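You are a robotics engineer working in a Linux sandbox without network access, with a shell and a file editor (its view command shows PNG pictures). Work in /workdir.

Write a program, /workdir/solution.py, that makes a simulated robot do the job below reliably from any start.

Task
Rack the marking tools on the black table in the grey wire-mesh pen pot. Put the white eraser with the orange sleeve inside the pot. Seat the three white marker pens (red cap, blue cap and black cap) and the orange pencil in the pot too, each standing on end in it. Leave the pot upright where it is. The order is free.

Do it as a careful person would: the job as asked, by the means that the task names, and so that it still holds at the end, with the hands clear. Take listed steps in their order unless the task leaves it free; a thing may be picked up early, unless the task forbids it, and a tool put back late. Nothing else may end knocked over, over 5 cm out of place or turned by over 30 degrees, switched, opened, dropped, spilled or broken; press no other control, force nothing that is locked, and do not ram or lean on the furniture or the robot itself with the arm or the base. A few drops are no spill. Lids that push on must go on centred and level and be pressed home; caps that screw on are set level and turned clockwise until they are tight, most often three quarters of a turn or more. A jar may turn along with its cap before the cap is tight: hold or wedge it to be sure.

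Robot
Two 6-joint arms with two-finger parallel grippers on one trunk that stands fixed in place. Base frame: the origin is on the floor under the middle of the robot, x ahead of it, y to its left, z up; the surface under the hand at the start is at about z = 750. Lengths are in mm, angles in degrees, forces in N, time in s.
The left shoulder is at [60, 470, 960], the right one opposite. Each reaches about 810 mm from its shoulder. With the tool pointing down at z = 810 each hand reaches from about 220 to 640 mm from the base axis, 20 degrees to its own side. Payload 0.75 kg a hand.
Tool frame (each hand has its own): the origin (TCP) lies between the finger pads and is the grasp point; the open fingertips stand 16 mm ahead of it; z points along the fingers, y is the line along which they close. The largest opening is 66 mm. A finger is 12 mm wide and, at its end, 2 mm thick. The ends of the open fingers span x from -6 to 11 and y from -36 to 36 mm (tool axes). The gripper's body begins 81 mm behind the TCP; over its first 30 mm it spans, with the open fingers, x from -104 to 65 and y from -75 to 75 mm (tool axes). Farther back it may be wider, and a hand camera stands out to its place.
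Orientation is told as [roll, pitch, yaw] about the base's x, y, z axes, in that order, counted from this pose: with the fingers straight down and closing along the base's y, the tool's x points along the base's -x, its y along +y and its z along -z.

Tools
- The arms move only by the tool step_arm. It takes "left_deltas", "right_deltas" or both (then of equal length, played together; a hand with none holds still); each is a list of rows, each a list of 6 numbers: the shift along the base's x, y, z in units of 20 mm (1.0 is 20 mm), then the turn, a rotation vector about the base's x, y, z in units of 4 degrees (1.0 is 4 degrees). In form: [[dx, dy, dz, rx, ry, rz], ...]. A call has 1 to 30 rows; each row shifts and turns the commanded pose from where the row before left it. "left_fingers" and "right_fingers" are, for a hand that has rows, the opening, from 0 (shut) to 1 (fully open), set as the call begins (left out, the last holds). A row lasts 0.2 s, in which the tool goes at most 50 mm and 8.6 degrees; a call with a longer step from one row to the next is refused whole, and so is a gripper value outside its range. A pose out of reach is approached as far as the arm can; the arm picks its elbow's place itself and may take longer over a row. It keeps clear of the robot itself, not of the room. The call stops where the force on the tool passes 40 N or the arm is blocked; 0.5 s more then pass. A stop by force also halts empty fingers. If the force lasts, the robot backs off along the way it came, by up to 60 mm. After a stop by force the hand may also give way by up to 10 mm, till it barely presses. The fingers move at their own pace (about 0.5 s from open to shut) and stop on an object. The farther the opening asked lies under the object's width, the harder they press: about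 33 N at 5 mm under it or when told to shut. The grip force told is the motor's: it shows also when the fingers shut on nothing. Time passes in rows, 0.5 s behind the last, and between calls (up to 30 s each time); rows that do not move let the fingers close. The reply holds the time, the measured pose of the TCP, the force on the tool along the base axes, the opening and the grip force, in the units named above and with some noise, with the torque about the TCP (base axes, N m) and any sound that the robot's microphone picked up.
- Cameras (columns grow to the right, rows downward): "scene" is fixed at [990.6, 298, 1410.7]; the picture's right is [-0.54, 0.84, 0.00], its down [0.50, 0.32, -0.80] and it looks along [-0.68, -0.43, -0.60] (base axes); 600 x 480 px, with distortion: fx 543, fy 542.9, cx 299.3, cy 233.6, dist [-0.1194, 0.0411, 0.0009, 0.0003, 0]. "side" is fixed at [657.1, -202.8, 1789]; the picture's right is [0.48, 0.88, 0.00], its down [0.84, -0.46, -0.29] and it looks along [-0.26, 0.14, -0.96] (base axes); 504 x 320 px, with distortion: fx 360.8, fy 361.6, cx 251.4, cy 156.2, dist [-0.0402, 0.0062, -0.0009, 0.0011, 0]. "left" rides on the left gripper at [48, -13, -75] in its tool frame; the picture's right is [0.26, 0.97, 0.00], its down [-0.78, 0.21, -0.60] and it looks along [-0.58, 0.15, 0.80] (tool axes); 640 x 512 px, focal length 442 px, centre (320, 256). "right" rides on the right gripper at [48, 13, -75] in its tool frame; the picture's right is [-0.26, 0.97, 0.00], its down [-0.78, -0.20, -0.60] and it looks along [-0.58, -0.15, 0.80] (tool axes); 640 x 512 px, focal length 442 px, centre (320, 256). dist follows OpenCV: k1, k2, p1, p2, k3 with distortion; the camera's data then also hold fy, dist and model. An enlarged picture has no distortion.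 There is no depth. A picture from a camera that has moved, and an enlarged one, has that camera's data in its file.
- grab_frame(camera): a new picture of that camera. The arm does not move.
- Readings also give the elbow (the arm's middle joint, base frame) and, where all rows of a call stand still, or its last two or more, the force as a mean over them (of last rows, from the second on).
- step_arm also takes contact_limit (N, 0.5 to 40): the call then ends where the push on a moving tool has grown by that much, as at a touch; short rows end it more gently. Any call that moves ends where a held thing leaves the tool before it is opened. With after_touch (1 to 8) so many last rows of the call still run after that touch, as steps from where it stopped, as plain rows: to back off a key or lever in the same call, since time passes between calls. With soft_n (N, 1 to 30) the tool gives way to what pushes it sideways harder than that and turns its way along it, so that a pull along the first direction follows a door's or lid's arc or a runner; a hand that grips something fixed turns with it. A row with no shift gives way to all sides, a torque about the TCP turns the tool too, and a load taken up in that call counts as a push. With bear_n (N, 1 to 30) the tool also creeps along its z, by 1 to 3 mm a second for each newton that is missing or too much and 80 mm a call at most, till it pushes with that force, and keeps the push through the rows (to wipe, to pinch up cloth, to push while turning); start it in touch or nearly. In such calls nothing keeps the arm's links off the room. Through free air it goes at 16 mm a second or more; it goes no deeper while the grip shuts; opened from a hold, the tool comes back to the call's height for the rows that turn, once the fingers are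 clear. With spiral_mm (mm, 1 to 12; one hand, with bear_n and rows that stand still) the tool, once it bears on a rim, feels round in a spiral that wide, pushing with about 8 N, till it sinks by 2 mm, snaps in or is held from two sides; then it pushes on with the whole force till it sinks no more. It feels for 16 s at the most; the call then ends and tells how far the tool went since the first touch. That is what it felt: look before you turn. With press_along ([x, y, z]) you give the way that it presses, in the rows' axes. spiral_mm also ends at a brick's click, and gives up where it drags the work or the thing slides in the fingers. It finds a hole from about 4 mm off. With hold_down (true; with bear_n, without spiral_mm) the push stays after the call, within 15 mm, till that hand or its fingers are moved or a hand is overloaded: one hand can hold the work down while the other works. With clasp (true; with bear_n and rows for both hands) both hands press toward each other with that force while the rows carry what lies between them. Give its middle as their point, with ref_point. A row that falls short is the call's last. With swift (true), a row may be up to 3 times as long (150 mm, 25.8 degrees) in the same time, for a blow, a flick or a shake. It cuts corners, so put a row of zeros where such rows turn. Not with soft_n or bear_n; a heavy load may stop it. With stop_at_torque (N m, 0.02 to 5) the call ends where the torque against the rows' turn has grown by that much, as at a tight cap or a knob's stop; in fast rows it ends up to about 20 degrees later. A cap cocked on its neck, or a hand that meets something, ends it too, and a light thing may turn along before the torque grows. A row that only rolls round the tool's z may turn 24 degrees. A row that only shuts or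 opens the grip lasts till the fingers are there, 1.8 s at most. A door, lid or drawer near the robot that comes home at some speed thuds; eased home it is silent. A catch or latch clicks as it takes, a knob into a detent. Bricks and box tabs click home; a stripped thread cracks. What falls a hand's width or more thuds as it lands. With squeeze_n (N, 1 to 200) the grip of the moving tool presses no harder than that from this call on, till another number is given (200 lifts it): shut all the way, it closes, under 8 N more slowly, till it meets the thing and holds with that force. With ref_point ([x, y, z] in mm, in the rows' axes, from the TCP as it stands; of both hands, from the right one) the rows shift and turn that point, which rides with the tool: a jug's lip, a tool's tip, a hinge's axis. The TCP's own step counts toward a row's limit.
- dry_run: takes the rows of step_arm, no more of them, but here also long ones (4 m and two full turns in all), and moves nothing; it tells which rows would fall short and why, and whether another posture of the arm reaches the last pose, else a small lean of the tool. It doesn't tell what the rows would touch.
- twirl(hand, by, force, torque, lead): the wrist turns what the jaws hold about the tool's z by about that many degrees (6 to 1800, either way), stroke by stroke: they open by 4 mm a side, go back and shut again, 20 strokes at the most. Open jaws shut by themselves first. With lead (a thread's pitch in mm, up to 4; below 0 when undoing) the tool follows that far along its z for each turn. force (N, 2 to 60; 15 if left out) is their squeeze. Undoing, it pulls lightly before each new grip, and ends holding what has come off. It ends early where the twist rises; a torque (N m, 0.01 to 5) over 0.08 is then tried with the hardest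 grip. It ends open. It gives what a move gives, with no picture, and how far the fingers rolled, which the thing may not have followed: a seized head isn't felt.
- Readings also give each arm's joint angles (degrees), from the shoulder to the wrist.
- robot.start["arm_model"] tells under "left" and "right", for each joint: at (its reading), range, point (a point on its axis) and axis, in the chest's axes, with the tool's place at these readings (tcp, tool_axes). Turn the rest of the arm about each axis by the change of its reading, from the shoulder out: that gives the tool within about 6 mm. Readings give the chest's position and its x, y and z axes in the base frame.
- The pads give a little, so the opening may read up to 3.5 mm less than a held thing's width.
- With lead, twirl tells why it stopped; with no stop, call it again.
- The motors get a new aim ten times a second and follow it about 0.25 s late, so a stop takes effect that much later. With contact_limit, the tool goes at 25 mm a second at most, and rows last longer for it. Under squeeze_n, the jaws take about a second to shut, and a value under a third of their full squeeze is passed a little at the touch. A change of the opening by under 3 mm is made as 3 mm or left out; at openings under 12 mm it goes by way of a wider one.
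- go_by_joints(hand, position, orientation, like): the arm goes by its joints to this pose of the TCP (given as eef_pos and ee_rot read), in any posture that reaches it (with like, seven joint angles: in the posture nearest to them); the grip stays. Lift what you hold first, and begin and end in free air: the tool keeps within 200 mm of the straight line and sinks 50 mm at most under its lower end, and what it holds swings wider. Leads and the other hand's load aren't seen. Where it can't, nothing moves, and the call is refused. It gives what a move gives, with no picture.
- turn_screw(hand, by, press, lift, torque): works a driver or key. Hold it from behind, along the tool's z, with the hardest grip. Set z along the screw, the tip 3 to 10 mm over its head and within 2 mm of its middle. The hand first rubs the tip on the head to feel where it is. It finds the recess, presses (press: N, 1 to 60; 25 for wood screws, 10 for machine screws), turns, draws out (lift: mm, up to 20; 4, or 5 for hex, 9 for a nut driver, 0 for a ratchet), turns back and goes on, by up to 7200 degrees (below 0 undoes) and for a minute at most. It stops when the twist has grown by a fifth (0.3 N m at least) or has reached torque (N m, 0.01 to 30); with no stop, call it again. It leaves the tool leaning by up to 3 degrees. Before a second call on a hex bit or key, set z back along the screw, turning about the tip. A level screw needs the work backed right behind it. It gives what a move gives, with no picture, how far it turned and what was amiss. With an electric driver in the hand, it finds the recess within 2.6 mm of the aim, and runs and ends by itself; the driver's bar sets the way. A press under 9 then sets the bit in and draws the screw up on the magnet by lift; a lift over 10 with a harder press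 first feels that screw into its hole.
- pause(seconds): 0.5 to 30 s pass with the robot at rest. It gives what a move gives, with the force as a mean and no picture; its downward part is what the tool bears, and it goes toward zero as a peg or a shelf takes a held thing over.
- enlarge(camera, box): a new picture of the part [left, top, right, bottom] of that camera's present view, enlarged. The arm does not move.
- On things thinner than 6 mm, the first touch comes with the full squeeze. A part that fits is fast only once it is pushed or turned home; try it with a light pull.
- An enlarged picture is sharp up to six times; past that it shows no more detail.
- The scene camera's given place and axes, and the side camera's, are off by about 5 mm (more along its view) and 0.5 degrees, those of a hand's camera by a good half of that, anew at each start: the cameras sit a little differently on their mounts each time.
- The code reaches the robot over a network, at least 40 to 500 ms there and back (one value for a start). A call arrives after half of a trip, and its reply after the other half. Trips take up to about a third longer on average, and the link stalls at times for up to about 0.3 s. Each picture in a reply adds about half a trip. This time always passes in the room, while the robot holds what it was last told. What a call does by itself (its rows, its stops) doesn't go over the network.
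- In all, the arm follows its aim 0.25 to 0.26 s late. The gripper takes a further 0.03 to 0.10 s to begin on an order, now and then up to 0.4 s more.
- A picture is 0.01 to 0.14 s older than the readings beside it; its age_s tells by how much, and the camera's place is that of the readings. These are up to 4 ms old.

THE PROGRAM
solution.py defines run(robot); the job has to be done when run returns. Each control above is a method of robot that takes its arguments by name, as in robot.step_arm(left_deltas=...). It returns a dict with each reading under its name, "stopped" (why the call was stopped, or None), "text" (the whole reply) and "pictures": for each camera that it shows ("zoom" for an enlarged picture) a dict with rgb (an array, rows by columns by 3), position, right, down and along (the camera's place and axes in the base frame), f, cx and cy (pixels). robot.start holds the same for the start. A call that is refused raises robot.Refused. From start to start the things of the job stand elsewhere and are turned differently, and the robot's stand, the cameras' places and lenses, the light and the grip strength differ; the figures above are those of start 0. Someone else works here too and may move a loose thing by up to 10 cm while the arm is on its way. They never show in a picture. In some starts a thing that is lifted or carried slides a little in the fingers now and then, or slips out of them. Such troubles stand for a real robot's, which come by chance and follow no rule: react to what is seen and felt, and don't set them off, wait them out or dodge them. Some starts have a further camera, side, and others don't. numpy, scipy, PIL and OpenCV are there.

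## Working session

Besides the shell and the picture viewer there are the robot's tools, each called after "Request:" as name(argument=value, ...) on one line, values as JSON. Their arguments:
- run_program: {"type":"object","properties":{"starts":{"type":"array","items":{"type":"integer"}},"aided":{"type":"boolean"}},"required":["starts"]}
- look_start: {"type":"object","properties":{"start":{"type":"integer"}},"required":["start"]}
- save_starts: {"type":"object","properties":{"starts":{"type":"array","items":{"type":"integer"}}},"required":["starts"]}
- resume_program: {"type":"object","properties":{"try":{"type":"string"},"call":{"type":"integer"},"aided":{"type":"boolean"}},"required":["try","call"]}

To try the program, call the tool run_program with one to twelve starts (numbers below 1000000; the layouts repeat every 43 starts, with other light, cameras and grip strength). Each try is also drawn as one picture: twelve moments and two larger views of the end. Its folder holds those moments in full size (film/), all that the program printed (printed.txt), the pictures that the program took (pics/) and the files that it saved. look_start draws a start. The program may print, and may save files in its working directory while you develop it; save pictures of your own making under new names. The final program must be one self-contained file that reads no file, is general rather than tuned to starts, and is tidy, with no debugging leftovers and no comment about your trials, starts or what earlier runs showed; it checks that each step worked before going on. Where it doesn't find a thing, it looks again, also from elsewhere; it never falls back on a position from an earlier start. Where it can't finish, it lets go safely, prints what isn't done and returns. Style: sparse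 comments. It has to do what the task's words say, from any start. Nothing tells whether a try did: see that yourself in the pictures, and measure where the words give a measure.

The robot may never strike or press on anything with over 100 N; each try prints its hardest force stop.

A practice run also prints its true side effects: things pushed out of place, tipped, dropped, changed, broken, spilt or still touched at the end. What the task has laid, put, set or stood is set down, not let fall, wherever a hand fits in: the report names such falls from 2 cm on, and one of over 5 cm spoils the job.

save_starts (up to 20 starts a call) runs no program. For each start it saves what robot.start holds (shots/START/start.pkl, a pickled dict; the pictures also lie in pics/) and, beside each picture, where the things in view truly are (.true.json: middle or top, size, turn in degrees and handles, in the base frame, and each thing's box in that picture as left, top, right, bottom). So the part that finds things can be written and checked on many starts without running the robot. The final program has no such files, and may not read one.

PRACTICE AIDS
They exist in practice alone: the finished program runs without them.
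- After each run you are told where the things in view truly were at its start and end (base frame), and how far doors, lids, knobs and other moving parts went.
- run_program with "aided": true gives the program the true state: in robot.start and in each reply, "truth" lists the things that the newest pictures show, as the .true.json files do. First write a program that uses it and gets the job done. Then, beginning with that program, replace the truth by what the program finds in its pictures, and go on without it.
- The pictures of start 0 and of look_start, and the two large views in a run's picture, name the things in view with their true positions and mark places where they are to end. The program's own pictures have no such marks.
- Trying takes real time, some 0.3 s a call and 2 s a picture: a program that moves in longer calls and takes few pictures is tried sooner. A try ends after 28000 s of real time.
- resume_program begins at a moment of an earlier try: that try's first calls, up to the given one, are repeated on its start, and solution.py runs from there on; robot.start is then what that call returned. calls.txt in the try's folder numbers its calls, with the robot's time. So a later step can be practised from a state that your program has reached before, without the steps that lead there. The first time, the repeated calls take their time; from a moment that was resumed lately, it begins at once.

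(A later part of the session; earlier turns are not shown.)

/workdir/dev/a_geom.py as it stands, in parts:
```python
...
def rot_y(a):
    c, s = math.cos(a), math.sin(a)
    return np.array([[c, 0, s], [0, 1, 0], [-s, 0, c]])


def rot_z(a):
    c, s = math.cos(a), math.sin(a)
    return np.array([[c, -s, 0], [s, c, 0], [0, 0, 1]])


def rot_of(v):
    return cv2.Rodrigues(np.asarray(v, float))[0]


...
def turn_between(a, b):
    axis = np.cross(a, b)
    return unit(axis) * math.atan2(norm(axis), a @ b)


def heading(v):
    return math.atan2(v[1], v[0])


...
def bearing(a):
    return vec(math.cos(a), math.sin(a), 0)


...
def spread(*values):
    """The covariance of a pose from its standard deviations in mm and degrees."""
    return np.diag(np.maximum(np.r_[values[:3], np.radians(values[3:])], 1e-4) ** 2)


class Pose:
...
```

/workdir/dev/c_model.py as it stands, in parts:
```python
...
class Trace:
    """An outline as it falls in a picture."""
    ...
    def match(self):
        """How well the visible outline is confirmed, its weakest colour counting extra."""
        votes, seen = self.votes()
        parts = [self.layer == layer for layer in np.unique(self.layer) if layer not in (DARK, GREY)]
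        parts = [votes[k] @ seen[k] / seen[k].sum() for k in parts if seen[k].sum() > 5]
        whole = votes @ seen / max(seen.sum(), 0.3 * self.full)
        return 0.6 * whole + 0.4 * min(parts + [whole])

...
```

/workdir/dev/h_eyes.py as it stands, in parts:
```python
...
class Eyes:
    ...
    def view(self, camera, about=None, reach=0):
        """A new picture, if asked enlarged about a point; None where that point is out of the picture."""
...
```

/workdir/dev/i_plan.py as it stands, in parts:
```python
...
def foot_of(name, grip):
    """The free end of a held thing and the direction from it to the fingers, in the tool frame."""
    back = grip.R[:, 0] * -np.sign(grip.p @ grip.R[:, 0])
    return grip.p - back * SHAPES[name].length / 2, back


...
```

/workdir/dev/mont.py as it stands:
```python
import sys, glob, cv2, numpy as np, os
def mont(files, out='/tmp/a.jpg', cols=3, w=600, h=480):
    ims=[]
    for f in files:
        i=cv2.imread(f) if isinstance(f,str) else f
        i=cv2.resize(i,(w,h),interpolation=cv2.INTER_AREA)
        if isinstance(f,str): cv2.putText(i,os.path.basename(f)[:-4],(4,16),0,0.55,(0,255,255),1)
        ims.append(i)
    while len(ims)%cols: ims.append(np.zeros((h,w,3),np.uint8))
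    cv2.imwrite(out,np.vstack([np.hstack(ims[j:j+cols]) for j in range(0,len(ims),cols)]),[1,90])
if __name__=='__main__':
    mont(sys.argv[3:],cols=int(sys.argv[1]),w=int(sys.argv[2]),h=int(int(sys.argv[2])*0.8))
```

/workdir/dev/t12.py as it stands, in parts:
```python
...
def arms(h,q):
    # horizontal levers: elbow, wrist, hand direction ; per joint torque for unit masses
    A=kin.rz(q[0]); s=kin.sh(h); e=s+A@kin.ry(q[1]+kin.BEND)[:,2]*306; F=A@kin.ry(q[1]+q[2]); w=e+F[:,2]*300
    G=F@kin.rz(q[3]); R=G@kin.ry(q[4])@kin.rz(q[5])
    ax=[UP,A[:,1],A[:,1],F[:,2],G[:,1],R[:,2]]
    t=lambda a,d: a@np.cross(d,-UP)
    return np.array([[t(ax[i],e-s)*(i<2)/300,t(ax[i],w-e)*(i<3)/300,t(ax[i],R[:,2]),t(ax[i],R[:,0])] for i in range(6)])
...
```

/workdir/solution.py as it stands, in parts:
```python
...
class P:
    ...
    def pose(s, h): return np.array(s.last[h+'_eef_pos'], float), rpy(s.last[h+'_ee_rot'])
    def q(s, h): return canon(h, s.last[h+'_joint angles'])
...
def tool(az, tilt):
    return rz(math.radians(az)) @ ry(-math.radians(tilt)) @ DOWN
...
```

```bash
cd /workdir/dev
cat > z_debug.py <<'EOF'


import pickle, copy, time, traceback
np.set_printoptions(precision=1, suppress=True, linewidth=220)
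KIND = {'pot': 'pen pot', 'eraser': 'eraser', 'pencil': 'orange pencil'}
class Spy:
    def __init__(s, robot):
        s.robot, s.start, s.Refused = robot, robot.start, robot.Refused
        s.n, s.t, s.truth, s.pic, s.log = 0, 0, robot.start.get('truth', []), None, []
    def __getattr__(s, name):
        def call(**k):
            o = getattr(s.robot, name)(**k); s.n += 1; s.t = o.get('t', s.t); s.truth = o.get('truth', s.truth)
            if o.get('pictures'):
                (c, p), = list(o['pictures'].items())[:1]; s.pic = (s.n, c, {a: b for a, b in p.items() if a != 'rgb'})
            if o.get('stopped'): print(f'[{s.n}] STOP', o['stopped'])
            extra = [l for l in o['text'].split('\n') if any(w in l.lower() for w in ('sound', 'thud', 'click', 'heard', 'slid', 'left the'))]
            if extra: print(f'[{s.n}] TEXT', extra)
            s.last = o
            return o
        return call
def true_of(spy, name, pose):
    c = [t for t in spy.truth if t['name'] == KIND.get(name, 'marker pen')]
    mid = pose.p + (49 * UP if name == 'pot' else 0)
    return min(c, key=lambda t: norm(t['centre'] - mid)) if c else None
def tell(spy, belief, name):
    P = belief.pose(name); t = true_of(spy, name, P)
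    if t is None: return name[:5]
    e = P.p + (49 * UP if name == 'pot' else 0) - t['centre']
    s = f'{name[:5]}{e}'
    if name != 'pot' and t.get('tilt'):
        a = P.R[:, 0]; s += f' az {math.degrees(heading(a)):.0f} el {math.degrees(math.asin(a[2])):.0f} (true yaw {t.get("yaw")} tilt {t.get("tilt")} z {t.get("foot_top_z")})'
    return s
def run(robot):
    spy = Spy(robot); job = Job(spy); B = job.belief
    def hook(obj, name, after=None, before=None):
        f = getattr(obj, name)
        def g(*a, **k):
            if before: before(*a, **k)
            r = f(*a, **k)
            if after: after(r, *a, **k)
            return r
        setattr(obj, name, g)
    def snap(r, camera, *a, **k):
        if r is not None:
            r.call = spy.pic[0]
            spy.log.append(dict(pic=spy.pic, camera=camera, belief=copy.deepcopy({k: getattr(B, k) for k in ('x', 'P', 'base', 'holder', 'q', 'mount')}),
                                opening=dict(job.arms.opening), truth=spy.truth, racked=list(job.racked), facing=dict(job.eyes.facing)))
    hook(job.eyes, 'view', snap)
    def seen(r, view, *a, **k):
        print(f'[{view.call}] t={spy.t:.0f} {view.camera}:', '; '.join(tell(spy, B, n) + f' m{Trace(view, n, B.pose(n)).match():.2f}' for n in sorted(r)))
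    hook(job.eyes, 'observe', seen); hook(job.eyes, 'discover', seen)
    hook(job.arms, 'go', lambda r, hand, goal, *a, **k: print(f'[{spy.n}] go {goal.p} miss {r:.1f} off {B.tool(hand).p - goal.p} F {spy.last.get(hand + "_ft_force")}'))
    hook(job.arms, 'grip', lambda r, hand, w: print(f'[{spy.n}] grip {w} -> {r} tool {B.tool(hand).p} lowest {B.tool(hand)([[8, 0, 16]])[0]}'))
    hook(job, 'travel', lambda r, hand, goal, *a, **k: print(f'[{spy.n}] travel {hand} {np.degrees(goal).round()} err {np.degrees(B.q[hand] - goal)}'))
    hook(job, 'rack', before=lambda name, *a: print('=====', name))
    hook(job, 'plan', lambda r, *a, **k: print('plan', r))
    hook(job.eyes, 'lay', lambda r, name, pose: print('lay', name, pose.p))
    exec(open_extra, globals(), dict(locals())) if 'open_extra' in globals() else None
    if 'extra' in globals(): extra(job, spy, hook)
    t0 = time.process_time()
    try: job.run()
    except Exception: print(traceback.format_exc())
    print('cpu', round(time.process_time() - t0), 'calls', spy.n, 'pictures', len(spy.log))
    for h in HANDS: k = B.x[B.slot[h]]; print(h, np.degrees(k[:6]), k[6:9], k[15:18], 'sd', np.sqrt(np.diag(B.P))[B.slot[h]][15:18])
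    pickle.dump(spy.log, open('log.pkl', 'wb'))
EOF
sed -i '/open_extra/d' z_debug.py
cat > x1.py <<'EOF'
def extra(job, spy, hook):
    B = job.belief
    def contents():
        pot = B.pose('pot').p; tp = np.array(true_of(spy, 'pot', B.pose('pot'))['centre'], float)
        for t in spy.truth:
            if norm((t['centre'] - tp)[:2]) < 60: print('   TRUE', t, 'rel', t['centre'] - tp)
        for name in job.racked:
            P = B.pose(name); t = true_of(spy, name, P)
            if t is None: continue
            c = np.array(t['centre'], float) + (pot - tp) * (1, 1, 0)
            a = bearing(rad(t['yaw'])); tilt = rad(t['tilt'])
            opts = [a * s1 * math.cos(tilt) + UP * math.sin(tilt) for s1 in (1, -1)]
            L = SHAPES[name].length / 2
            u = min(opts, key=lambda u: norm((c - u * L - pot)[:2]))
            B.put(name, Pose(c, rot_of(turn_between(vec(1, 0, 0), u))) if name != 'eraser' else Pose(c, rot_z(heading(u)) @ rot_y(-tilt)), spread(2, 2, 2, 3, 3, 3))
    job.contents = contents
    hook(job, 'placing', lambda r, hand, name, grip, az=None, lines=None: r.tool is not None and lines is None and B.holder[name] and print('placing', round(r.cost, 1), 'az', math.degrees(r.azimuth), 'way', r.way * 100, 'foot', r.tool(foot_of(name, grip)[0]) - B.pose('pot').p, getattr(r, 'gap', None), getattr(r, 'drop', None)))
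EOF
cat > build.sh <<'EOF'
#!/bin/bash
cd /workdir/dev; cat [a-k]_*.py > ../solution.py
if [ "$1" != final ]; then cat z_debug.py "$@" >> ../solution.py; fi
python3 -m py_compile ../solution.py && wc -l ../solution.py
EOF
chmod +x build.sh; ./build.sh x1.py
```

```text
1466 ../solution.py
```

Request:
run_program(starts=[19], aided=true)

```text
start 19: the program crashed; ended at 406 s after 207 calls; force stops 0; side effects: none; picture: runs/009_start19/film.png
truly, at the start (base frame, mm): eraser middle [537.0, -352.0, 756.0], turned 154.0 degrees; pen pot middle [500.0, -124.0, 799.0], turned -90.0 degrees; marker pen middle [587.0, 99.0, 759.0], turned 98.0 degrees; marker pen middle [423.0, -25.0, 759.0], turned -12.0 degrees; marker pen middle [421.0, -214.0, 759.0], turned -84.0 degrees; orange pencil middle [328.0, -264.0, 753.0], turned 163.0 degrees; white tailor's chalk middle [350.0, -324.0, 753.0], turned -90.0 degrees; narrow cloth offcut middle [715.0, -329.0, 751.0], its own corners [[645.0, -275.0, 751.0], [699.0, -378.0, 752.0], [782.0, -349.0, 750.0], [784.0, -295.0, 762.0]], 100% lying open
truly, at the end (base frame, mm): eraser middle [551.0, -272.0, 756.0], turned 154.0 degrees; pen pot middle [499.0, -122.0, 799.0], turned -89.0 degrees; marker pen middle [475.0, -129.0, 821.0], turned -72.0 degrees; marker pen middle [491.0, -99.0, 821.0], turned -32.0 degrees; marker pen middle [508.0, -141.0, 821.0], turned -65.0 degrees; orange pencil middle [502.0, -118.0, 806.0], turned 163.0 degrees; white tailor's chalk middle [350.0, -324.0, 753.0], turned -90.0 degrees
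[855.0, 993.0]) m0.44; pot[-1.  -0.2 -0.4] m0.52
[189] go [ 514.  -170.3  944.3] miss 0.9 off [-0.3 -0.1 -0.9] F [-16.8, -4.2, -0.3]
[190] go [ 510.3 -163.9  909.3] miss 1.1 off [0.  1.1 0.5] F [-0.3, -0.5, 3.5]
[191] t=381 right: black[-2.7  0.2  1.5] az -60 el 78 (true yaw -60.0 tilt 98 z [783.0, 921.0]) m0.33; pot[-1.  -0.2 -0.4] m0.52
[192] go [ 507.9 -159.6  886.3] miss 1.6 off [-1.3  0.8 -0.8] F [4.0, 0.4, 4.2]
[196] go [ 506.6 -157.4  874.3] miss 3.5 off [ 2.6 -0.7  2.9] F [4.2, 1.2, 11.0]
[197] t=390 right: pot[-3.  -1.2 -0.4] m0.28
[198] t=390 scene: black[-2.8  0.  -0.6] az -62 el 77 (true yaw -62.0 tilt 99 z [752.0, 890.0]) m0.39; pot[-2.9 -1.2 -0.4] m-0.08
[199] t=390 side: black[-3.   0.1 -0.7] az -62 el 77 (true yaw -62.0 tilt 99 z [752.0, 890.0]) m0.43; pot[-2.9 -1.2 -0.4] m0.10
[200] grip 26 -> 25.9 tool [ 503.3 -160.7  865.4] lowest [ 507.4 -143.3  863.5]
   TRUE {'name': 'pen pot', 'centre': [499.0, -122.0, 799.0], 'size': [80.0, 80.0, 98.0], 'yaw': -89.0, 'tilt': 0, 'foot_top_z': [750.0, 848.0]} rel [0. 0. 0.]
   TRUE {'name': 'marker pen', 'centre': [475.0, -129.0, 821.0], 'size': [135.0, 20.0, 18.0], 'yaw': -72.0, 'tilt': 90, 'foot_top_z': [754.0, 889.0]} rel [-24.  -7.  22.]
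   TRUE {'name': 'marker pen', 'centre': [491.0, -99.0, 821.0], 'size': [135.0, 20.0, 18.0], 'yaw': -32.0, 'tilt': 90, 'foot_top_z': [754.0, 889.0]} rel [-8. 23. 22.]
   TRUE {'name': 'marker pen', 'centre': [508.0, -141.0, 821.0], 'size': [135.0, 20.0, 18.0], 'yaw': -65.0, 'tilt': 101, 'foot_top_z': [752.0, 890.0]} rel [  9. -19.  22.]
   TRUE {'name': 'orange pencil', 'centre': [502.0, -118.0, 806.0], 'size': [128.0, 8.0, 7.0], 'yaw': 163.0, 'tilt': 111, 'foot_top_z': [751.0, 861.0]} rel [3. 4. 7.]
[207] travel right [ -8. -26. 111.   0.  95.  -8.] err [-0.  -0.1  0.  -0.1  0.1  0.3]
cpu 33 calls 207 pictures 75
left [ 1.  -0.3  0.2 -3.7 -1.3 -2.1] [-3.5  2.7  0.6] [ 1.4  0.4 -0.5] sd [0.5 0.7 1.1]
right [ 0.3 -0.1  0.5 -2.   2.1 -1.1] [5.5 6.1 1. ] [-0.8 -2.  -0.7] sd [0.4 0.5 0.6]
Traceback (most recent call last):
  File "solution.py", line 1449, in run
    pickle.dump(spy.log, open('log.pkl', 'wb'))
    ~~~~~~~~~~~^^^^^^^^^^^^^^^^^^^^^^^^^^^^^^^^
_pickle.PicklingError: Can't pickle <class '<run_path>.Pose'>: import of module '<run_path>' failed
```

```bash
cd /workdir; wc -l dev/[a-k]_*.py; cut -c1-260 runs/009_start19/printed.txt | head -120
```

```text
   95 dev/a_geom.py
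   77 dev/b_view.py
  227 dev/c_model.py
  168 dev/d_search.py
   75 dev/e_kin.py
  129 dev/f_belief.py
  116 dev/g_arm.py
  134 dev/h_eyes.py
  188 dev/i_plan.py
  176 dev/j_job.py
 1385 total
lay eraser [ 531.1 -359.3  756. ]
lay pencil [ 322.  -271.5  753.6]
lay red marker [579.8  86.9 759. ]
lay blue marker [418.1 -34.2 759. ]
lay black marker [ 416.7 -222.8  759. ]
lay pot [ 495.7 -132.2  750. ]
[3] t=4 scene: black[-6.1 -7.4  0. ] m0.84; blue [-7.  -6.9  0. ] m0.90; erase[-7.5 -6.3  0. ] m0.67; penci[-8.8 -6.9  0.6] m0.85; pot[-6.1 -6.5 -0. ] m0.53; red m[-8.9 -9.4  0. ] m0.92
[4] t=4 side: black[-3.2  0.1  0. ] m0.78; blue [-3.7  0.4  0. ] m0.84; erase[-5.3  0.8 -0. ] m0.92; penci[-5.3  0.7  0.6] m0.84; red m[-6.  -1.9 -0. ] m0.92
===== eraser
plan (np.float64(3.4164713433808513), 'right', 1, np.float64(0.6981317007977318))
[5] travel right [ 37. -18. 119.   0.  68.  -0.] err [-0.1  0.2 -0.1 -0.2  0.3  0.2]
lay red marker [641.6 165.5 760.6]
lay blue marker [443.5  -1.6 762.1]
[6] t=27 right: black[0.3 1.4 0. ] m0.68; blue [1.5 5.2 0. ] m0.90; penci[-1.4  1.9  0.6] m0.94; pot[-0.8  1.1 -0.1] m0.59; red m[2.1 4.  0. ] m0.90
[7] travel right [  9.  11. 106.  24.  62. -96.] err [-0.   0.1 -0.   0.1  0.   0.1]
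[8] t=34 right: black[-0.9  1.2  0. ] m0.86; blue [-0.5  3.4  0. ] m0.76; penci[-2.7  1.9  0.6] m0.56; pot[-1.9  0.6 -0.1] m0.64; red m[0.6 2.9 0. ] m0.46
[10] travel right [  9.   2. 112.  46.  63.  84.] err [-0.2 -0.1  0.1  0.   0.4 -0.3]
[11] t=46 right: black[-1.3  0.7  0. ] m0.87; penci[-3.2  1.4  0.6] m0.74
[12] travel right [ 65.  10. 107. -21.  62.  99.] err [ 0.   0.  -0.1 -0.  -0.   0. ]
[13] t=52 right: black[-1.5  0.3  0.1] m0.69; erase[-4.3  0.4 -0. ] m0.84; penci[-3.1  0.6  0.6] m0.91; pot[-2.9  0.1 -0.1] m0.26
[15] travel right [ 65.   2. 112. -42.  62. -81.] err [ 0.1 -0.3  0.1 -0.2  0.2  0. ]
[16] t=63 right: black[-1.2  0.   0.1] m0.78; penci[-2.7  0.3  0.6] m0.84; pot[-2.8 -0.1 -0.1] m0.53
[18] travel right [ 23.  17. 102.  -7.  53.  57.] err [-0.   0.  -0.2  0.2  0.2 -0.2]
[19] t=75 right: erase[-4.2  0.4  0. ] m0.74
plan (np.float64(3.478607993705991), 'right', 1, np.float64(0.6981317007977318))
[20] travel right [ 29.  25. 114. -65.  33. 112.] err [ 0.1 -0.1 -0.2  0.7  0.3 -0.6]
[21] go [ 507.5 -339.3  827.4] miss 0.7 off [-0.4  0.5 -0.2] F [1.2, 1.4, 4.6]
[22] t=80 right: erase[-4.2  0.5  0. ] m0.82
[23] go [ 507.5 -339.1  783.4] miss 1.1 off [-0.4  0.2  1.6] F [-11.5, -5.1, 6.7]
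[24] t=82 right: 
the eraser isn't where it was
===== pencil
plan (np.float64(0.24075330691524854), 'right', -1, np.float64(0.5585053606381855))
[27] travel left [  8. -26. 111.   0.  95.   8.] err [-0.2 -0.2 -0.2  0.1  0.2  0. ]
[29] travel right [  25.   16.  103.    9.   66. -139.] err [ 0.1 -0.1  0.  -0.1  0.   0.6]
[30] t=101 right: black[-1.7  0.3  0.1] m0.84; penci[-3.3  0.6  0.6] m0.86
plan (np.float64(0.24075859830338475), 'right', -1, np.float64(0.5585053606381855))
[31] travel right [  20.   31.   98.   22.   76. -149.] err [-0.1 -0.   0.   0.  -0.1 -0.1]
[32] go [ 374.1 -278.8  827.8] miss 0.4 off [-0.3  0.3  0.1] F [-9.6, -3.7, 2.5]
[33] t=104 right: penci[-3.1  0.7  0.6] m0.90
[34] go [ 374.2 -278.7  783.8] miss 1.8 off [-1.4  1.1  0.6] F [-9.1, -4.4, 4.7]
[35] t=107 right: penci[-3.1  0.7  0.6] m0.79
[37] go [ 374.3 -278.7  775.8] miss 1.2 off [0.1 1.1 0.2] F [2.8, 1.7, -1.6]
[39] grip 0 -> 6.5 tool [ 375.7 -278.4  767.9] lowest [ 374.2 -277.8  750.1]
[42] t=117 right: penci[-0.5 -1.3  3. ] m0.61
placing -0.0 az -29.999999999999996 way [ 18.  -10.4  97.8] foot [-27.5  15.    2.2] 4.575089784645829 None
[43] travel right [ 52.  34.  61. -46.  79. -90.] err [ 0.  -0.  -0.1 -0.1  0.3  0.1]
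[44] t=123 right: blue [-2.4  2.4  0.1] m0.60; penci[-5.8  0.6  3.9] az 149 el -78 (true yaw 150.0 tilt 80 z [898.0, 1026.0]) m0.60; pot[-3.1  0.2 -0.2] m0.56
[45] t=123 scene: penci[-1.6  0.6  1. ] az 146 el -81 (true yaw 150.0 tilt 80 z [898.0, 1026.0]) m0.82; pot[-1.7  0.5 -0.2] m0.39
[46] t=123 side: pot[-2.6  0.6 -0.2] m0.23
placing -0.0 az -29.999999999999996 way [ 18.  -10.4  97.8] foot [-27.5  15.    2.2] 4.575089784645829 None
[47] go [ 498.6 -125.6  973.7] miss 1.4 off [-0.7  1.3 -0.2] F [2.7, 3.8, 5.6]
[48] t=126 right: penci[-2.6  0.9  0.7] az 152 el -78 (true yaw 154.0 tilt 78 z [855.0, 982.0]) m0.69
[49] go [ 492.2 -121.8  938.7] miss 1.3 off [-0.4  1.1 -1.3] F [3.3, 3.2, 4.8]
[50] go [ 485.7 -118.1  903.7] miss 1.2 off [-0.8  1.  -0.4] F [3.6, 4.6, 5.6]
[51] t=131 right: penci[-2.   1.4  1.2] az 151 el -78 (true yaw 154.0 tilt 78 z [785.0, 911.0]) m0.65
[52] go [ 481.5 -115.7  880.7] miss 1.9 off [-1.6  0.7 -1.5] F [0.5, 0.7, 5.1]
[55] go [ 479.3 -114.4  868.7] miss 1.0 off [ 0.3 -0.6  1.2] F [-6.9, -15.2, 3.2]
[56] t=137 right: penci[-0.1 -1.2  1.7] az 148 el -78 (true yaw 149.0 tilt 75 z [753.0, 879.0]) m0.66; pot[-0.7 -0.6 -0.2] m0.85
[57] t=137 scene: penci[-0.5 -0.8  1.2] az 148 el -78 (true yaw 150.0 tilt 75 z [753.0, 879.0]) m0.76; pot[-1.2 -0.2 -0.2] m0.15
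[58] t=137 side: pot[-1.4  0.1 -0.2] m-0.35
[59] grip 15.2 -> 15.5 tool [ 476.5 -113.7  867.6] lowest [ 491.1 -122.3  861.9]
   TRUE {'name': 'pen pot', 'centre': [498.0, -123.0, 799.0], 'size': [80.0, 80.0, 98.0], 'yaw': -90.0, 'tilt': 0, 'foot_top_z': [750.0, 848.0]} rel [0. 0. 0.]
   TRUE {'name': 'orange pencil', 'centre': [501.0, -116.0, 806.0], 'size': [128.0, 8.0, 7.0], 'yaw': 166.0, 'tilt': 114, 'foot_top_z': [751.0, 861.0]} rel [3. 7. 7.]
===== red marker
plan (np.float64(2.113851815402758), 'left', 1, np.float64(0.4188790204786391))
[66] travel right [ -8. -26. 111.   0.  95.  -8.] err [ 0.1 -0.4 -0.   0.   0.1  0.1]
[67] travel left [-48.  22.  69.   0.  78.   0.] err [ 0.   0.1 -0.1  0.2  0.2 -0.1]
[68] t=160 left: blue [-1.2  2.3  0.1] m0.87; pot[ 0.1 -0.7 -0.3] m0.43
[69] travel left [-63.  36.  66.  20.  67. -56.] err [ 0.1 -0.2  0.4  0.2 -0.3 -0. ]
[70] t=165 left: blue [-1.8  0.7  0.1] m0.79; red m[-1.9 -0.3  0. ] m0.86
[72] travel left [-66.  43.  47.  41.  76. 111.] err [-0.1 -0.1 -0.1  0.2  0.2 -0.3]
[73] t=176 left: blue [-1.1  0.9  0.1] m0.76; pot[-0.  -1.8 -0.4] m0.53; red m[-1.5 -1.3  0.1] m0.87
[74] travel left [-34.  36.  66. -14.  68.  63.] err [-0.2  0.3 -0.1  0.2 -0.  -0.1]
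[75] t=182 left: blue [-0.9  1.2  0.1] m0.71; penci[-1.3  0.1  0.4] az -5 el 58 (true yaw 166.0 tilt 114 z [751.0, 861.0]) m0.59; pot[-0.1 -1.4 -0.4] m0.52; red m[-1.3 -1.1  0. ] m0.76
[77] travel left [ -31.   43.   48.  -34.   76. -105.] err [ 0.1 -0.1  0.2 -0.1 -0.2 -0. ]
[78] t=193 left: blue [-0.7  1.2  0.1] m0.79
[80] travel left [-21.  44.  62. -21.  65.  74.] err [ 0.  -0.   0.3 -0.1 -0.3  0.2]
[81] t=204 left: penci[-1.2 -0.6 -0.7] az -9 el 57 (true yaw 166.0 tilt 114 z [751.0, 861.0]) m0.61; pot[-0.6  1.  -0.4] m0.50; red m[-2.2  1.2  0. ] m0.83
plan (np.float64(2.1496618282696467), 'left', 1, np.float64(0.4188790204786391))
[82] travel left [-26.  53.  52. -19.  64.  68.] err [ 0.1 -0.1  0.1 -0.1  0.1  0.5]
[83] go [577.8 153.4 827.9] miss 0.5 off [ 0.2 -0.3  0.4] F [-22.9, 11.3, 2.7]
[84] t=207 left: red m[-2.3  1.2  0.1] m0.84
[86] go [577.7 153.4 783.9] miss 1.2 off [-0.7  0.1 -1.4] F [-20.0, 9.0, 3.4]
[87] t=211 left: red m[-2.3  1.2  0.1] m0.68
[88] go [577.6 153.4 775.9] miss 0.9 off [-0.9 -0.2  0.2] F [-4.5, 3.5, 5.2]
[90] grip 0 -> 19.1 tool [579.9 152.  768.1] lowest [579.9 152.7 750.2]
[93] t=220 left: 
placing 1.8 az -75.0 way [10.5  0.  99.5] foot [-10.   25.    2.4] 3.4998379768163446 None
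[95] travel left [ -44.   51.   38.  -46.   44. -126.] err [-0.  -0.1  0.5 -0.5 -0.7  0.5]
[96] t=232 left: black[-1.3  1.6  0. ] m0.90; penci[-1.  -0.2  0.4] az -14 el 56 (true yaw 166.0 tilt 114 z [751.0, 861.0]) m0.50; pot[-0.7  0.  -0.4] m0.41; red m[ 0.5 -0.6 -0.9] az 10 el 85 (true yaw 10.0 tilt 89 z [902.0, 1039.0]) m0.61
[97] t=232 scene: pot[-0.8 -0.1 -0.4] m0.32; red m[0.4 0.1 0.5] az 13 el 85 (true yaw 10.0 tilt 89 z [902.0, 1039.0]) m0.54
[98] t=232 side: 
placing 2.0 az -75.0 way [10.5  0.  99.5] foot [-25.   -5.    2.4] 4.984973606747991 None
[100] go [ 493.1 -120.2  976.9] miss 0.6 off [ 0.3  0.4 -0.1] F [-22.8, 23.6, -1.3]
[101] t=237 left: black[-1.4  1.5  0. ] m0.89; pot[-0.9 -0.1 -0.4] m0.33; red m[ 0.2 -0.4  1.9] az -0 el 84 (true yaw -3.0 tilt 88 z [855.0, 992.0]) m0.69
[105] go [ 489.4 -120.2  941.9] miss 4.0 off [ 1.8 -0.8  2.5] F [-12.0, 12.3, 1.5]
[108] go [ 485.7 -120.2  906.9] miss 1.1 off [ 1.1 -0.2 -0.1] F [-11.8, 12.4, -0.8]
[109] t=248 left: pot[-0.9 -0.1 -0.4] m0.39; red m[-0.1  0.4  0.6] az -0 el 84 (true yaw -3.0 tilt 88 z [785.0, 922.0]) m0.64
[112] go [ 483.3 -120.2  883.9] miss 1.4 off [ 0.5  1.  -1.2] F [-18.3, 17.8, 5.2]
[115] go [ 482.  -120.2  871.9] miss 1.8 off [ 0.4 -0.4  2.7] F [-7.1, 8.6, 7.5]
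[116] t=258 left: pot[-0.9 -0.1 -0.4] m0.44; red m[-0.2  1.7  0.7] az 1 el 84 (true yaw 2.0 tilt 89 z [753.0, 890.0]) m0.33
[117] t=258 scene: pot[-1.  -0.1 -0.4] m0.26; red m[-0.5  1.2  0.3] az 1 el 84 (true yaw 2.0 tilt 89 z [753.0, 890.0]) m0.52
[118] t=258 side: 
[119] grip 26 -> 25.9 tool [ 480.8 -120.   866.8] lowest [ 485.4 -137.3  866.7]
   TRUE {'name': 'pen pot', 'centre': [498.0, -123.0, 799.0], 'size': [80.0, 80.0, 98.0], 'yaw': -90.0, 'tilt': 0, 'foot_top_z': [750.0, 848.0]} rel [0. 0. 0.]
   TRUE {'name': 'marker pen', 'centre': [474.0, -130.0, 821.0], 'size': [135.0, 20.0, 18.0], 'yaw': -73.0, 'tilt': 90, 'foot_top_z': [754.0, 889.0]} rel [-24.  -7.  22.]
   TRUE {'name': 'orange pencil', 'centre': [501.0, -116.0, 806.0], 'size': [128.0, 8.0, 7.0], 'yaw': 166.0, 'tilt': 114, 'foot_top_z': [751.0, 861.0]} rel [3. 7. 7.]
===== blue marker
plan (np.float64(1.9633454930810021), 'right', -1, np.float64(0.6981317007977318))
[126] travel left [  8. -26. 111.   0.  95.   8.] err [ 0.2 -0.3  0.1 -0.1 -0.2  0.1]
[128] travel right [61. 39. 63. -8. 73. 78.] err [-0.  -0.1 -0.1  0.1  0.2 -0.1]
[129] t=283 right: blue [-1.1  2.6  0.2] m0.81; penci[-1.2 -0.2 -0.3] az -7 el 65 (true yaw 166.0 tilt 114 z [751.0, 861.0]) m0.67; pot[-0.8 -0.  -0.4] m0.39
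plan (np.float64(1.7320983640217624), 'right', -1, np.float64(0.6981317007977318))
[130] travel right [ 70.  45.  75. -44.  61. 107.] err [-0.1 -0.3  0.2  0.  -0.1 -0.2]
[131] go [364.7  -9.5 827.4] miss 0.4 off [-0.   0.1  0.7] F [-4.3, -13.0, 3.5]
[132] t=287 right: black[-1.6  1.7 -0. ] m0.82; blue [-1.3  2.7  0.2] m0.79; penci[-1.  -0.3 -0.6] az -8 el 64 (true yaw 166.0 tilt 114 z [751.0, 861.0]) m0.40; pot[-1.   0.  -0.4] m0.10
[133] go [364.5  -9.4 783.4] miss 1.8 off [-0.6 -1.5 -1.3] F [-6.8, -17.3, 7.4]
[134] t=290 right: blue [-1.4  2.7  0.1] m0.50; penci[-0.9 -0.4 -0.9] az -8 el 64 (true yaw 166.0 tilt 114 z [751.0, 861.0]) m0.54; pot[-1.1  0.1 -0.4] m0.04
[135] go [364.4  -9.3 775.4] miss 1.4 off [-0.7  0.   2. ] F [-6.9, -18.2, 6.1]
```

View /workdir/runs/009_start19/film.png

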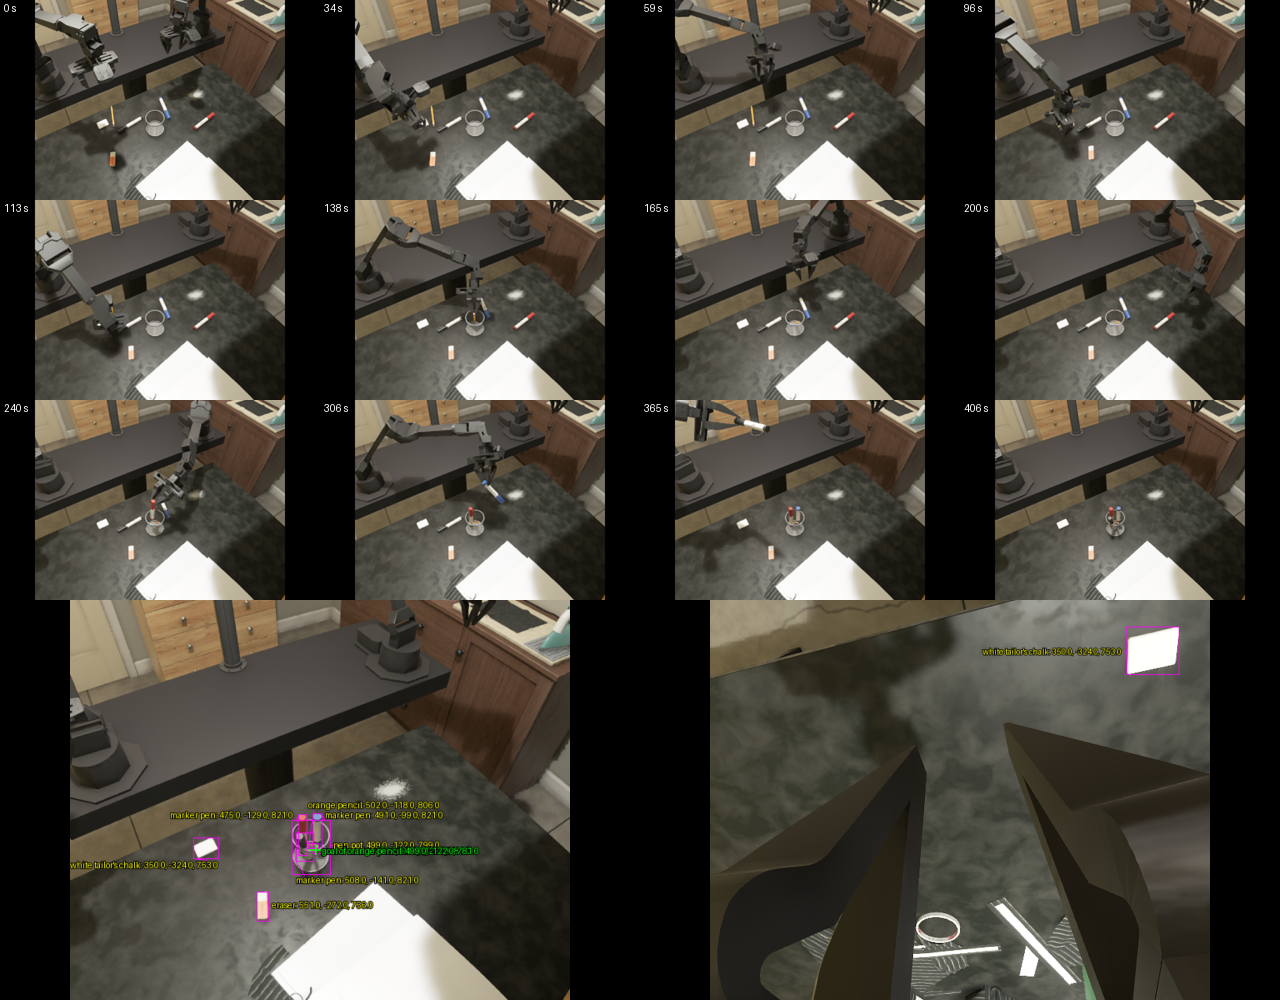

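```bash
cd /workdir; sed -n 121,200p runs/009_start19/printed.txt | grep -v '^\[.*go\|travel' | cut -c1-220 | head -40; cd runs/009_start19/pics; ls | grep png | tr '\n' ' '; python3 /workdir/dev/mont.py 4 480 035_right.png 042_right.png 044_right.png 045_zoom.png 093_left.png 096_left.png 109_left.png 117_zoom.png 197_right.png 203_right.png 204_zoom.png 205_zoom.png
```

```text
[137] grip 0 -> 15.8 tool [366.1  -7.3 769.1] lowest [370.3  -8.1 751.7]
[140] t=299 right: black[-1.7  1.8 -0. ] m0.86
placing 1.7 az -29.999999999999996 way [10.5  0.  99.5] foot [-10.   25.    2.3] 3.4998379768163446 None
[143] t=310 right: blue [-2.4 -1.2  0.1] az 178 el -85 (true yaw 179.0 tilt 86 z [900.0, 1037.0]) m0.50
[144] t=310 scene: blue [-1.7 -1.3 -0.2] az 177 el -85 (true yaw 179.0 tilt 86 z [900.0, 1037.0]) m0.76; pot[-1.1  0.1 -0.3] m0.36
[145] t=310 side: 
placing 1.7 az -29.999999999999996 way [10.5  0.  99.5] foot [-10.   25.    2.3] 3.4998379768163446 None
[147] t=313 right: blue [-1.9 -0.5  0. ] az -179 el -84 (true yaw -176.0 tilt 85 z [852.0, 989.0]) m0.46
[153] t=321 right: blue [-1.5 -0.3  0.8] az 178 el -85 (true yaw -178.0 tilt 86 z [787.0, 924.0]) m0.48; pot[-1.1  0.1 -0.3] m0.48
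[158] t=328 right: pot[-1.1  0.1 -0.3] m0.58
[159] t=328 scene: blue [-1.6 -0.3  0.9] az -178 el -84 (true yaw -172.0 tilt 86 z [753.0, 890.0]) m0.59; pot[-1.1  0.1 -0.3] m0.36
[160] t=328 side: pot[-1.2  0.2 -0.4] m-0.28
[161] grip 26 -> 25.6 tool [491.4 -93.  879.2] lowest [ 506.  -101.7  873.4]
   TRUE {'name': 'pen pot', 'centre': [498.0, -123.0, 799.0], 'size': [80.0, 80.0, 98.0], 'yaw': -90.0, 'tilt': 0, 'foot_top_z': [750.0, 848.0]} rel [0. 0. 0.]
   TRUE {'name': 'marker pen', 'centre': [474.0, -130.0, 821.0], 'size': [135.0, 20.0, 18.0], 'yaw': -72.0, 'tilt': 90, 'foot_top_z': [754.0, 889.0]} rel [-24.  -7.  22.]
   TRUE {'name': 'marker pen', 'centre': [490.0, -101.0, 821.0], 'size': [135.0, 20.0, 18.0], 'yaw': -33.0, 'tilt': 90, 'foot_top_z': [754.0, 889.0]} rel [-8. 22. 22.]
   TRUE {'name': 'orange pencil', 'centre': [501.0, -119.0, 806.0], 'size': [128.0, 8.0, 7.0], 'yaw': 163.0, 'tilt': 111, 'foot_top_z': [751.0, 861.0]} rel [3. 4. 7.]
===== black marker
plan (np.float64(2.0841237193159903), 'right', 1, np.float64(0.6981317007977318))
[168] t=341 right: black[-1.4  1.5 -0. ] m0.77; penci[-2.3  0.4 -0.5] az -25 el 61 (true yaw 163.0 tilt 111 z [751.0, 861.0]) m0.47; pot[-0.9 -0.2 -0.3] m0.54; red m[-0.5  0.6  0.8] az 63 el 89 (true yaw -72.0 tilt 90 z 
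plan (np.float64(2.3579509862610784), 'right', 1, np.float64(0.6981317007977318))
[171] t=345 right: black[-1.4  1.3 -0. ] m0.79; pot[-0.9 -0.3 -0.3] m0.49; red m[-0.5  0.8  0.5] az 65 el 89 (true yaw -72.0 tilt 90 z [754.0, 889.0]) m0.53
[173] t=347 right: black[-1.4  1.3 -0. ] m0.66
[177] grip 0 -> 19.1 tool [ 425.7 -269.2  768.7] lowest [ 425.3 -264.9  751.3]
[180] t=358 right: black[-1.7 -0.7 -0.1] m0.58
placing 2.3 az 75.0 way [ 10.4 -18.   97.8] foot [-2.5 -2.5  2.3] 3.9015472754824625 None
[183] t=372 right: black[-1.9 -0.6  2.4] az -60 el 78 (true yaw -60.0 tilt 98 z [898.0, 1036.0]) m0.44; pot[-0.9 -0.3 -0.3] m0.60
[184] t=372 scene: black[-1.9  0.3  1.3] az -60 el 78 (true yaw -60.0 tilt 98 z [898.0, 1036.0]) m0.63; pot[-0.9 -0.3 -0.3] m0.37
[185] t=372 side: black[-2.4  0.8  0.4] az -60 el 78 (true yaw -60.0 tilt 98 z [898.0, 1036.0]) m0.69; pot[-1.  -0.2 -0.4] m0.34
placing 2.3 az 75.0 way [ 10.4 -18.   97.8] foot [-2.5 -2.5  2.4] 3.8360172226376807 None
[187] t=375 right: black[-2.1  0.2  0.2] az -61 el 78 (true yaw -61.0 tilt 98 z [855.0, 993.0]) m0.44; pot[-1.  -0.2 -0.4] m0.52
[191] t=381 right: black[-2.7  0.2  1.5] az -60 el 78 (true yaw -60.0 tilt 98 z [783.0, 921.0]) m0.33; pot[-1.  -0.2 -0.4] m0.52
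[197] t=390 right: pot[-3.  -1.2 -0.4] m0.28
[198] t=390 scene: black[-2.8  0.  -0.6] az -62 el 77 (true yaw -62.0 tilt 99 z [752.0, 890.0]) m0.39; pot[-2.9 -1.2 -0.4] m-0.08
[199] t=390 side: black[-3.   0.1 -0.7] az -62 el 77 (true yaw -62.0 tilt 99 z [752.0, 890.0]) m0.43; pot[-2.9 -1.2 -0.4] m0.10
[200] grip 26 -> 25.9 tool [ 503.3 -160.7  865.4] lowest [ 507.4 -143.3  863.5]
   TRUE {'name': 'pen pot', 'centre': [499.0, -122.0, 799.0], 'size': [80.0, 80.0, 98.0], 'yaw': -89.0, 'tilt': 0, 'foot_top_z': [750.0, 848.0]} rel [0. 0. 0.]
   TRUE {'name': 'marker pen', 'centre': [475.0, -129.0, 821.0], 'size': [135.0, 20.0, 18.0], 'yaw': -72.0, 'tilt': 90, 'foot_top_z': [754.0, 889.0]} rel [-24.  -7.  22.]
   TRUE {'name': 'marker pen', 'centre': [491.0, -99.0, 821.0], 'size': [135.0, 20.0, 18.0], 'yaw': -32.0, 'tilt': 90, 'foot_top_z': [754.0, 889.0]} rel [-8. 23. 22.]
   TRUE {'name': 'marker pen', 'centre': [508.0, -141.0, 821.0], 'size': [135.0, 20.0, 18.0], 'yaw': -65.0, 'tilt': 101, 'foot_top_z': [752.0, 890.0]} rel [  9. -19.  22.]
000_left.png 000_right.png 000_scene.png 000_side.png 003_scene.png 004_side.png 007_right.png 010_right.png 014_right.png 017_right.png 021_right.png 025_right.png 029_right.png 031_right.png 039_right.png 043_right.png 046_right.png 054_right.png 057_right.png 058_zoom.png 059_zoom.png 061_right.png 065_right.png 070_right.png 071_zoom.png 073_zoom.png 077_right.png 078_zoom.png 080_zoom.png 085_left.png 088_left.png 092_left.png 094_left.png 098_left.png 102_left.png 105_left.png 108_left.png 115_left.png 119_left.png 120_zoom.png 121_zoom.png 124_left.png 133_left.png 141_left.png 142_zoom.png 143_zoom.png 147_left.png 148_zoom.png 149_zoom.png 155_right.png 158_right.png 161_right.png 167_right.png 171_right.png 172_zoom.png 173_zoom.png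 175_right.png 181_right.png 187_right.png 188_zoom.png 189_zoom.png 193_right.png 194_zoom.png 195_zoom.png 198_right.png 201_right.png 203_right.png 210_right.png 214_right.png 215_zoom.png 216_zoom.png 218_right.png 222_right.png 229_right.png 230_zoom.png 231_zoom.png 235_right.png 236_zoom.png 237_zoom.png [ WARN:0@0.007] global loadsave.cpp:275 findDecoder imread_('035_right.png'): can't open/read file: check file path/integrity
Traceback (most recent call last):
  File "/workdir/dev/mont.py", line 12, in <module>
    mont(sys.argv[3:],cols=int(sys.argv[1]),w=int(sys.argv[2]),h=int(int(sys.argv[2])*0.8))
    ~~~~^^^^^^^^^^^^^^^^^^^^^^^^^^^^^^^^^^^^^^^^^^^^^^^^^^^^^^^^^^^^^^^^^^^^^^^^^^^^^^^^^^^
  File "/workdir/dev/mont.py", line 6, in mont
    i=cv2.resize(i,(w,h),interpolation=cv2.INTER_AREA)
cv2.error: OpenCV(4.12.0) /io/opencv/modules/imgproc/src/resize.cpp:4208: error: (-215:Assertion failed) !ssize.empty() in function 'resize'
```

View /tmp/a.jpg

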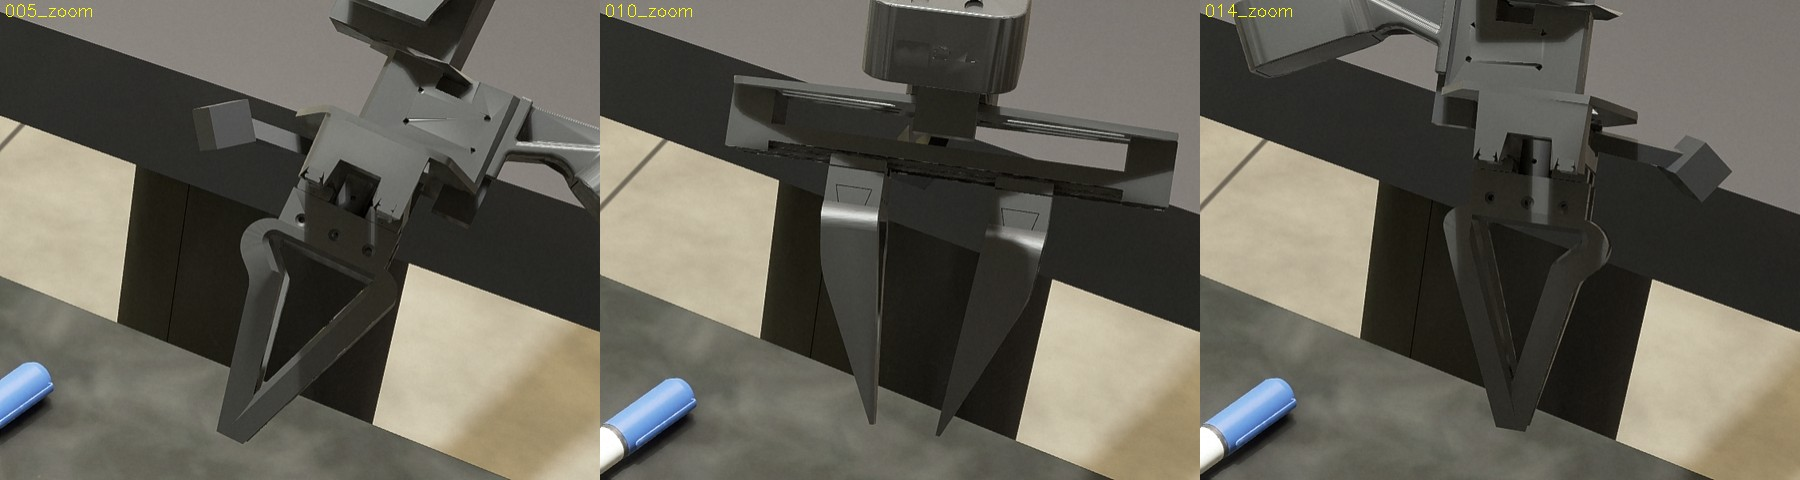

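```bash
cd /workdir/runs/009_start19/pics; python3 /workdir/dev/mont.py 4 480 046_right.png 054_right.png 057_right.png 058_zoom.png 115_left.png 119_left.png 133_left.png 142_zoom.png 229_right.png 235_right.png 236_zoom.png 237_zoom.png; cat 236_zoom.json; python3 -c "
import cv2; print(cv2.imread('236_zoom.png').shape)"; sed -n 5,12p ../calls.txt
```

```text
{"position": [910.8, -356.8, 1557.1], "right": [0.5148, 0.8573, 0.0], "down": [0.663, -0.3981, -0.634], "along": [-0.5435, 0.3264, -0.7734], "f": 2077.6, "cx": 353.7, "cy": -6.2, "age_s": 0.054}(479, 600, 3)
5 27.1 s step_arm
6 27.4 s grab_frame
7 33.5 s step_arm
8 33.8 s grab_frame
9 41.2 s step_arm
10 45.6 s step_arm
11 45.8 s grab_frame
12 51.6 s step_arm
```

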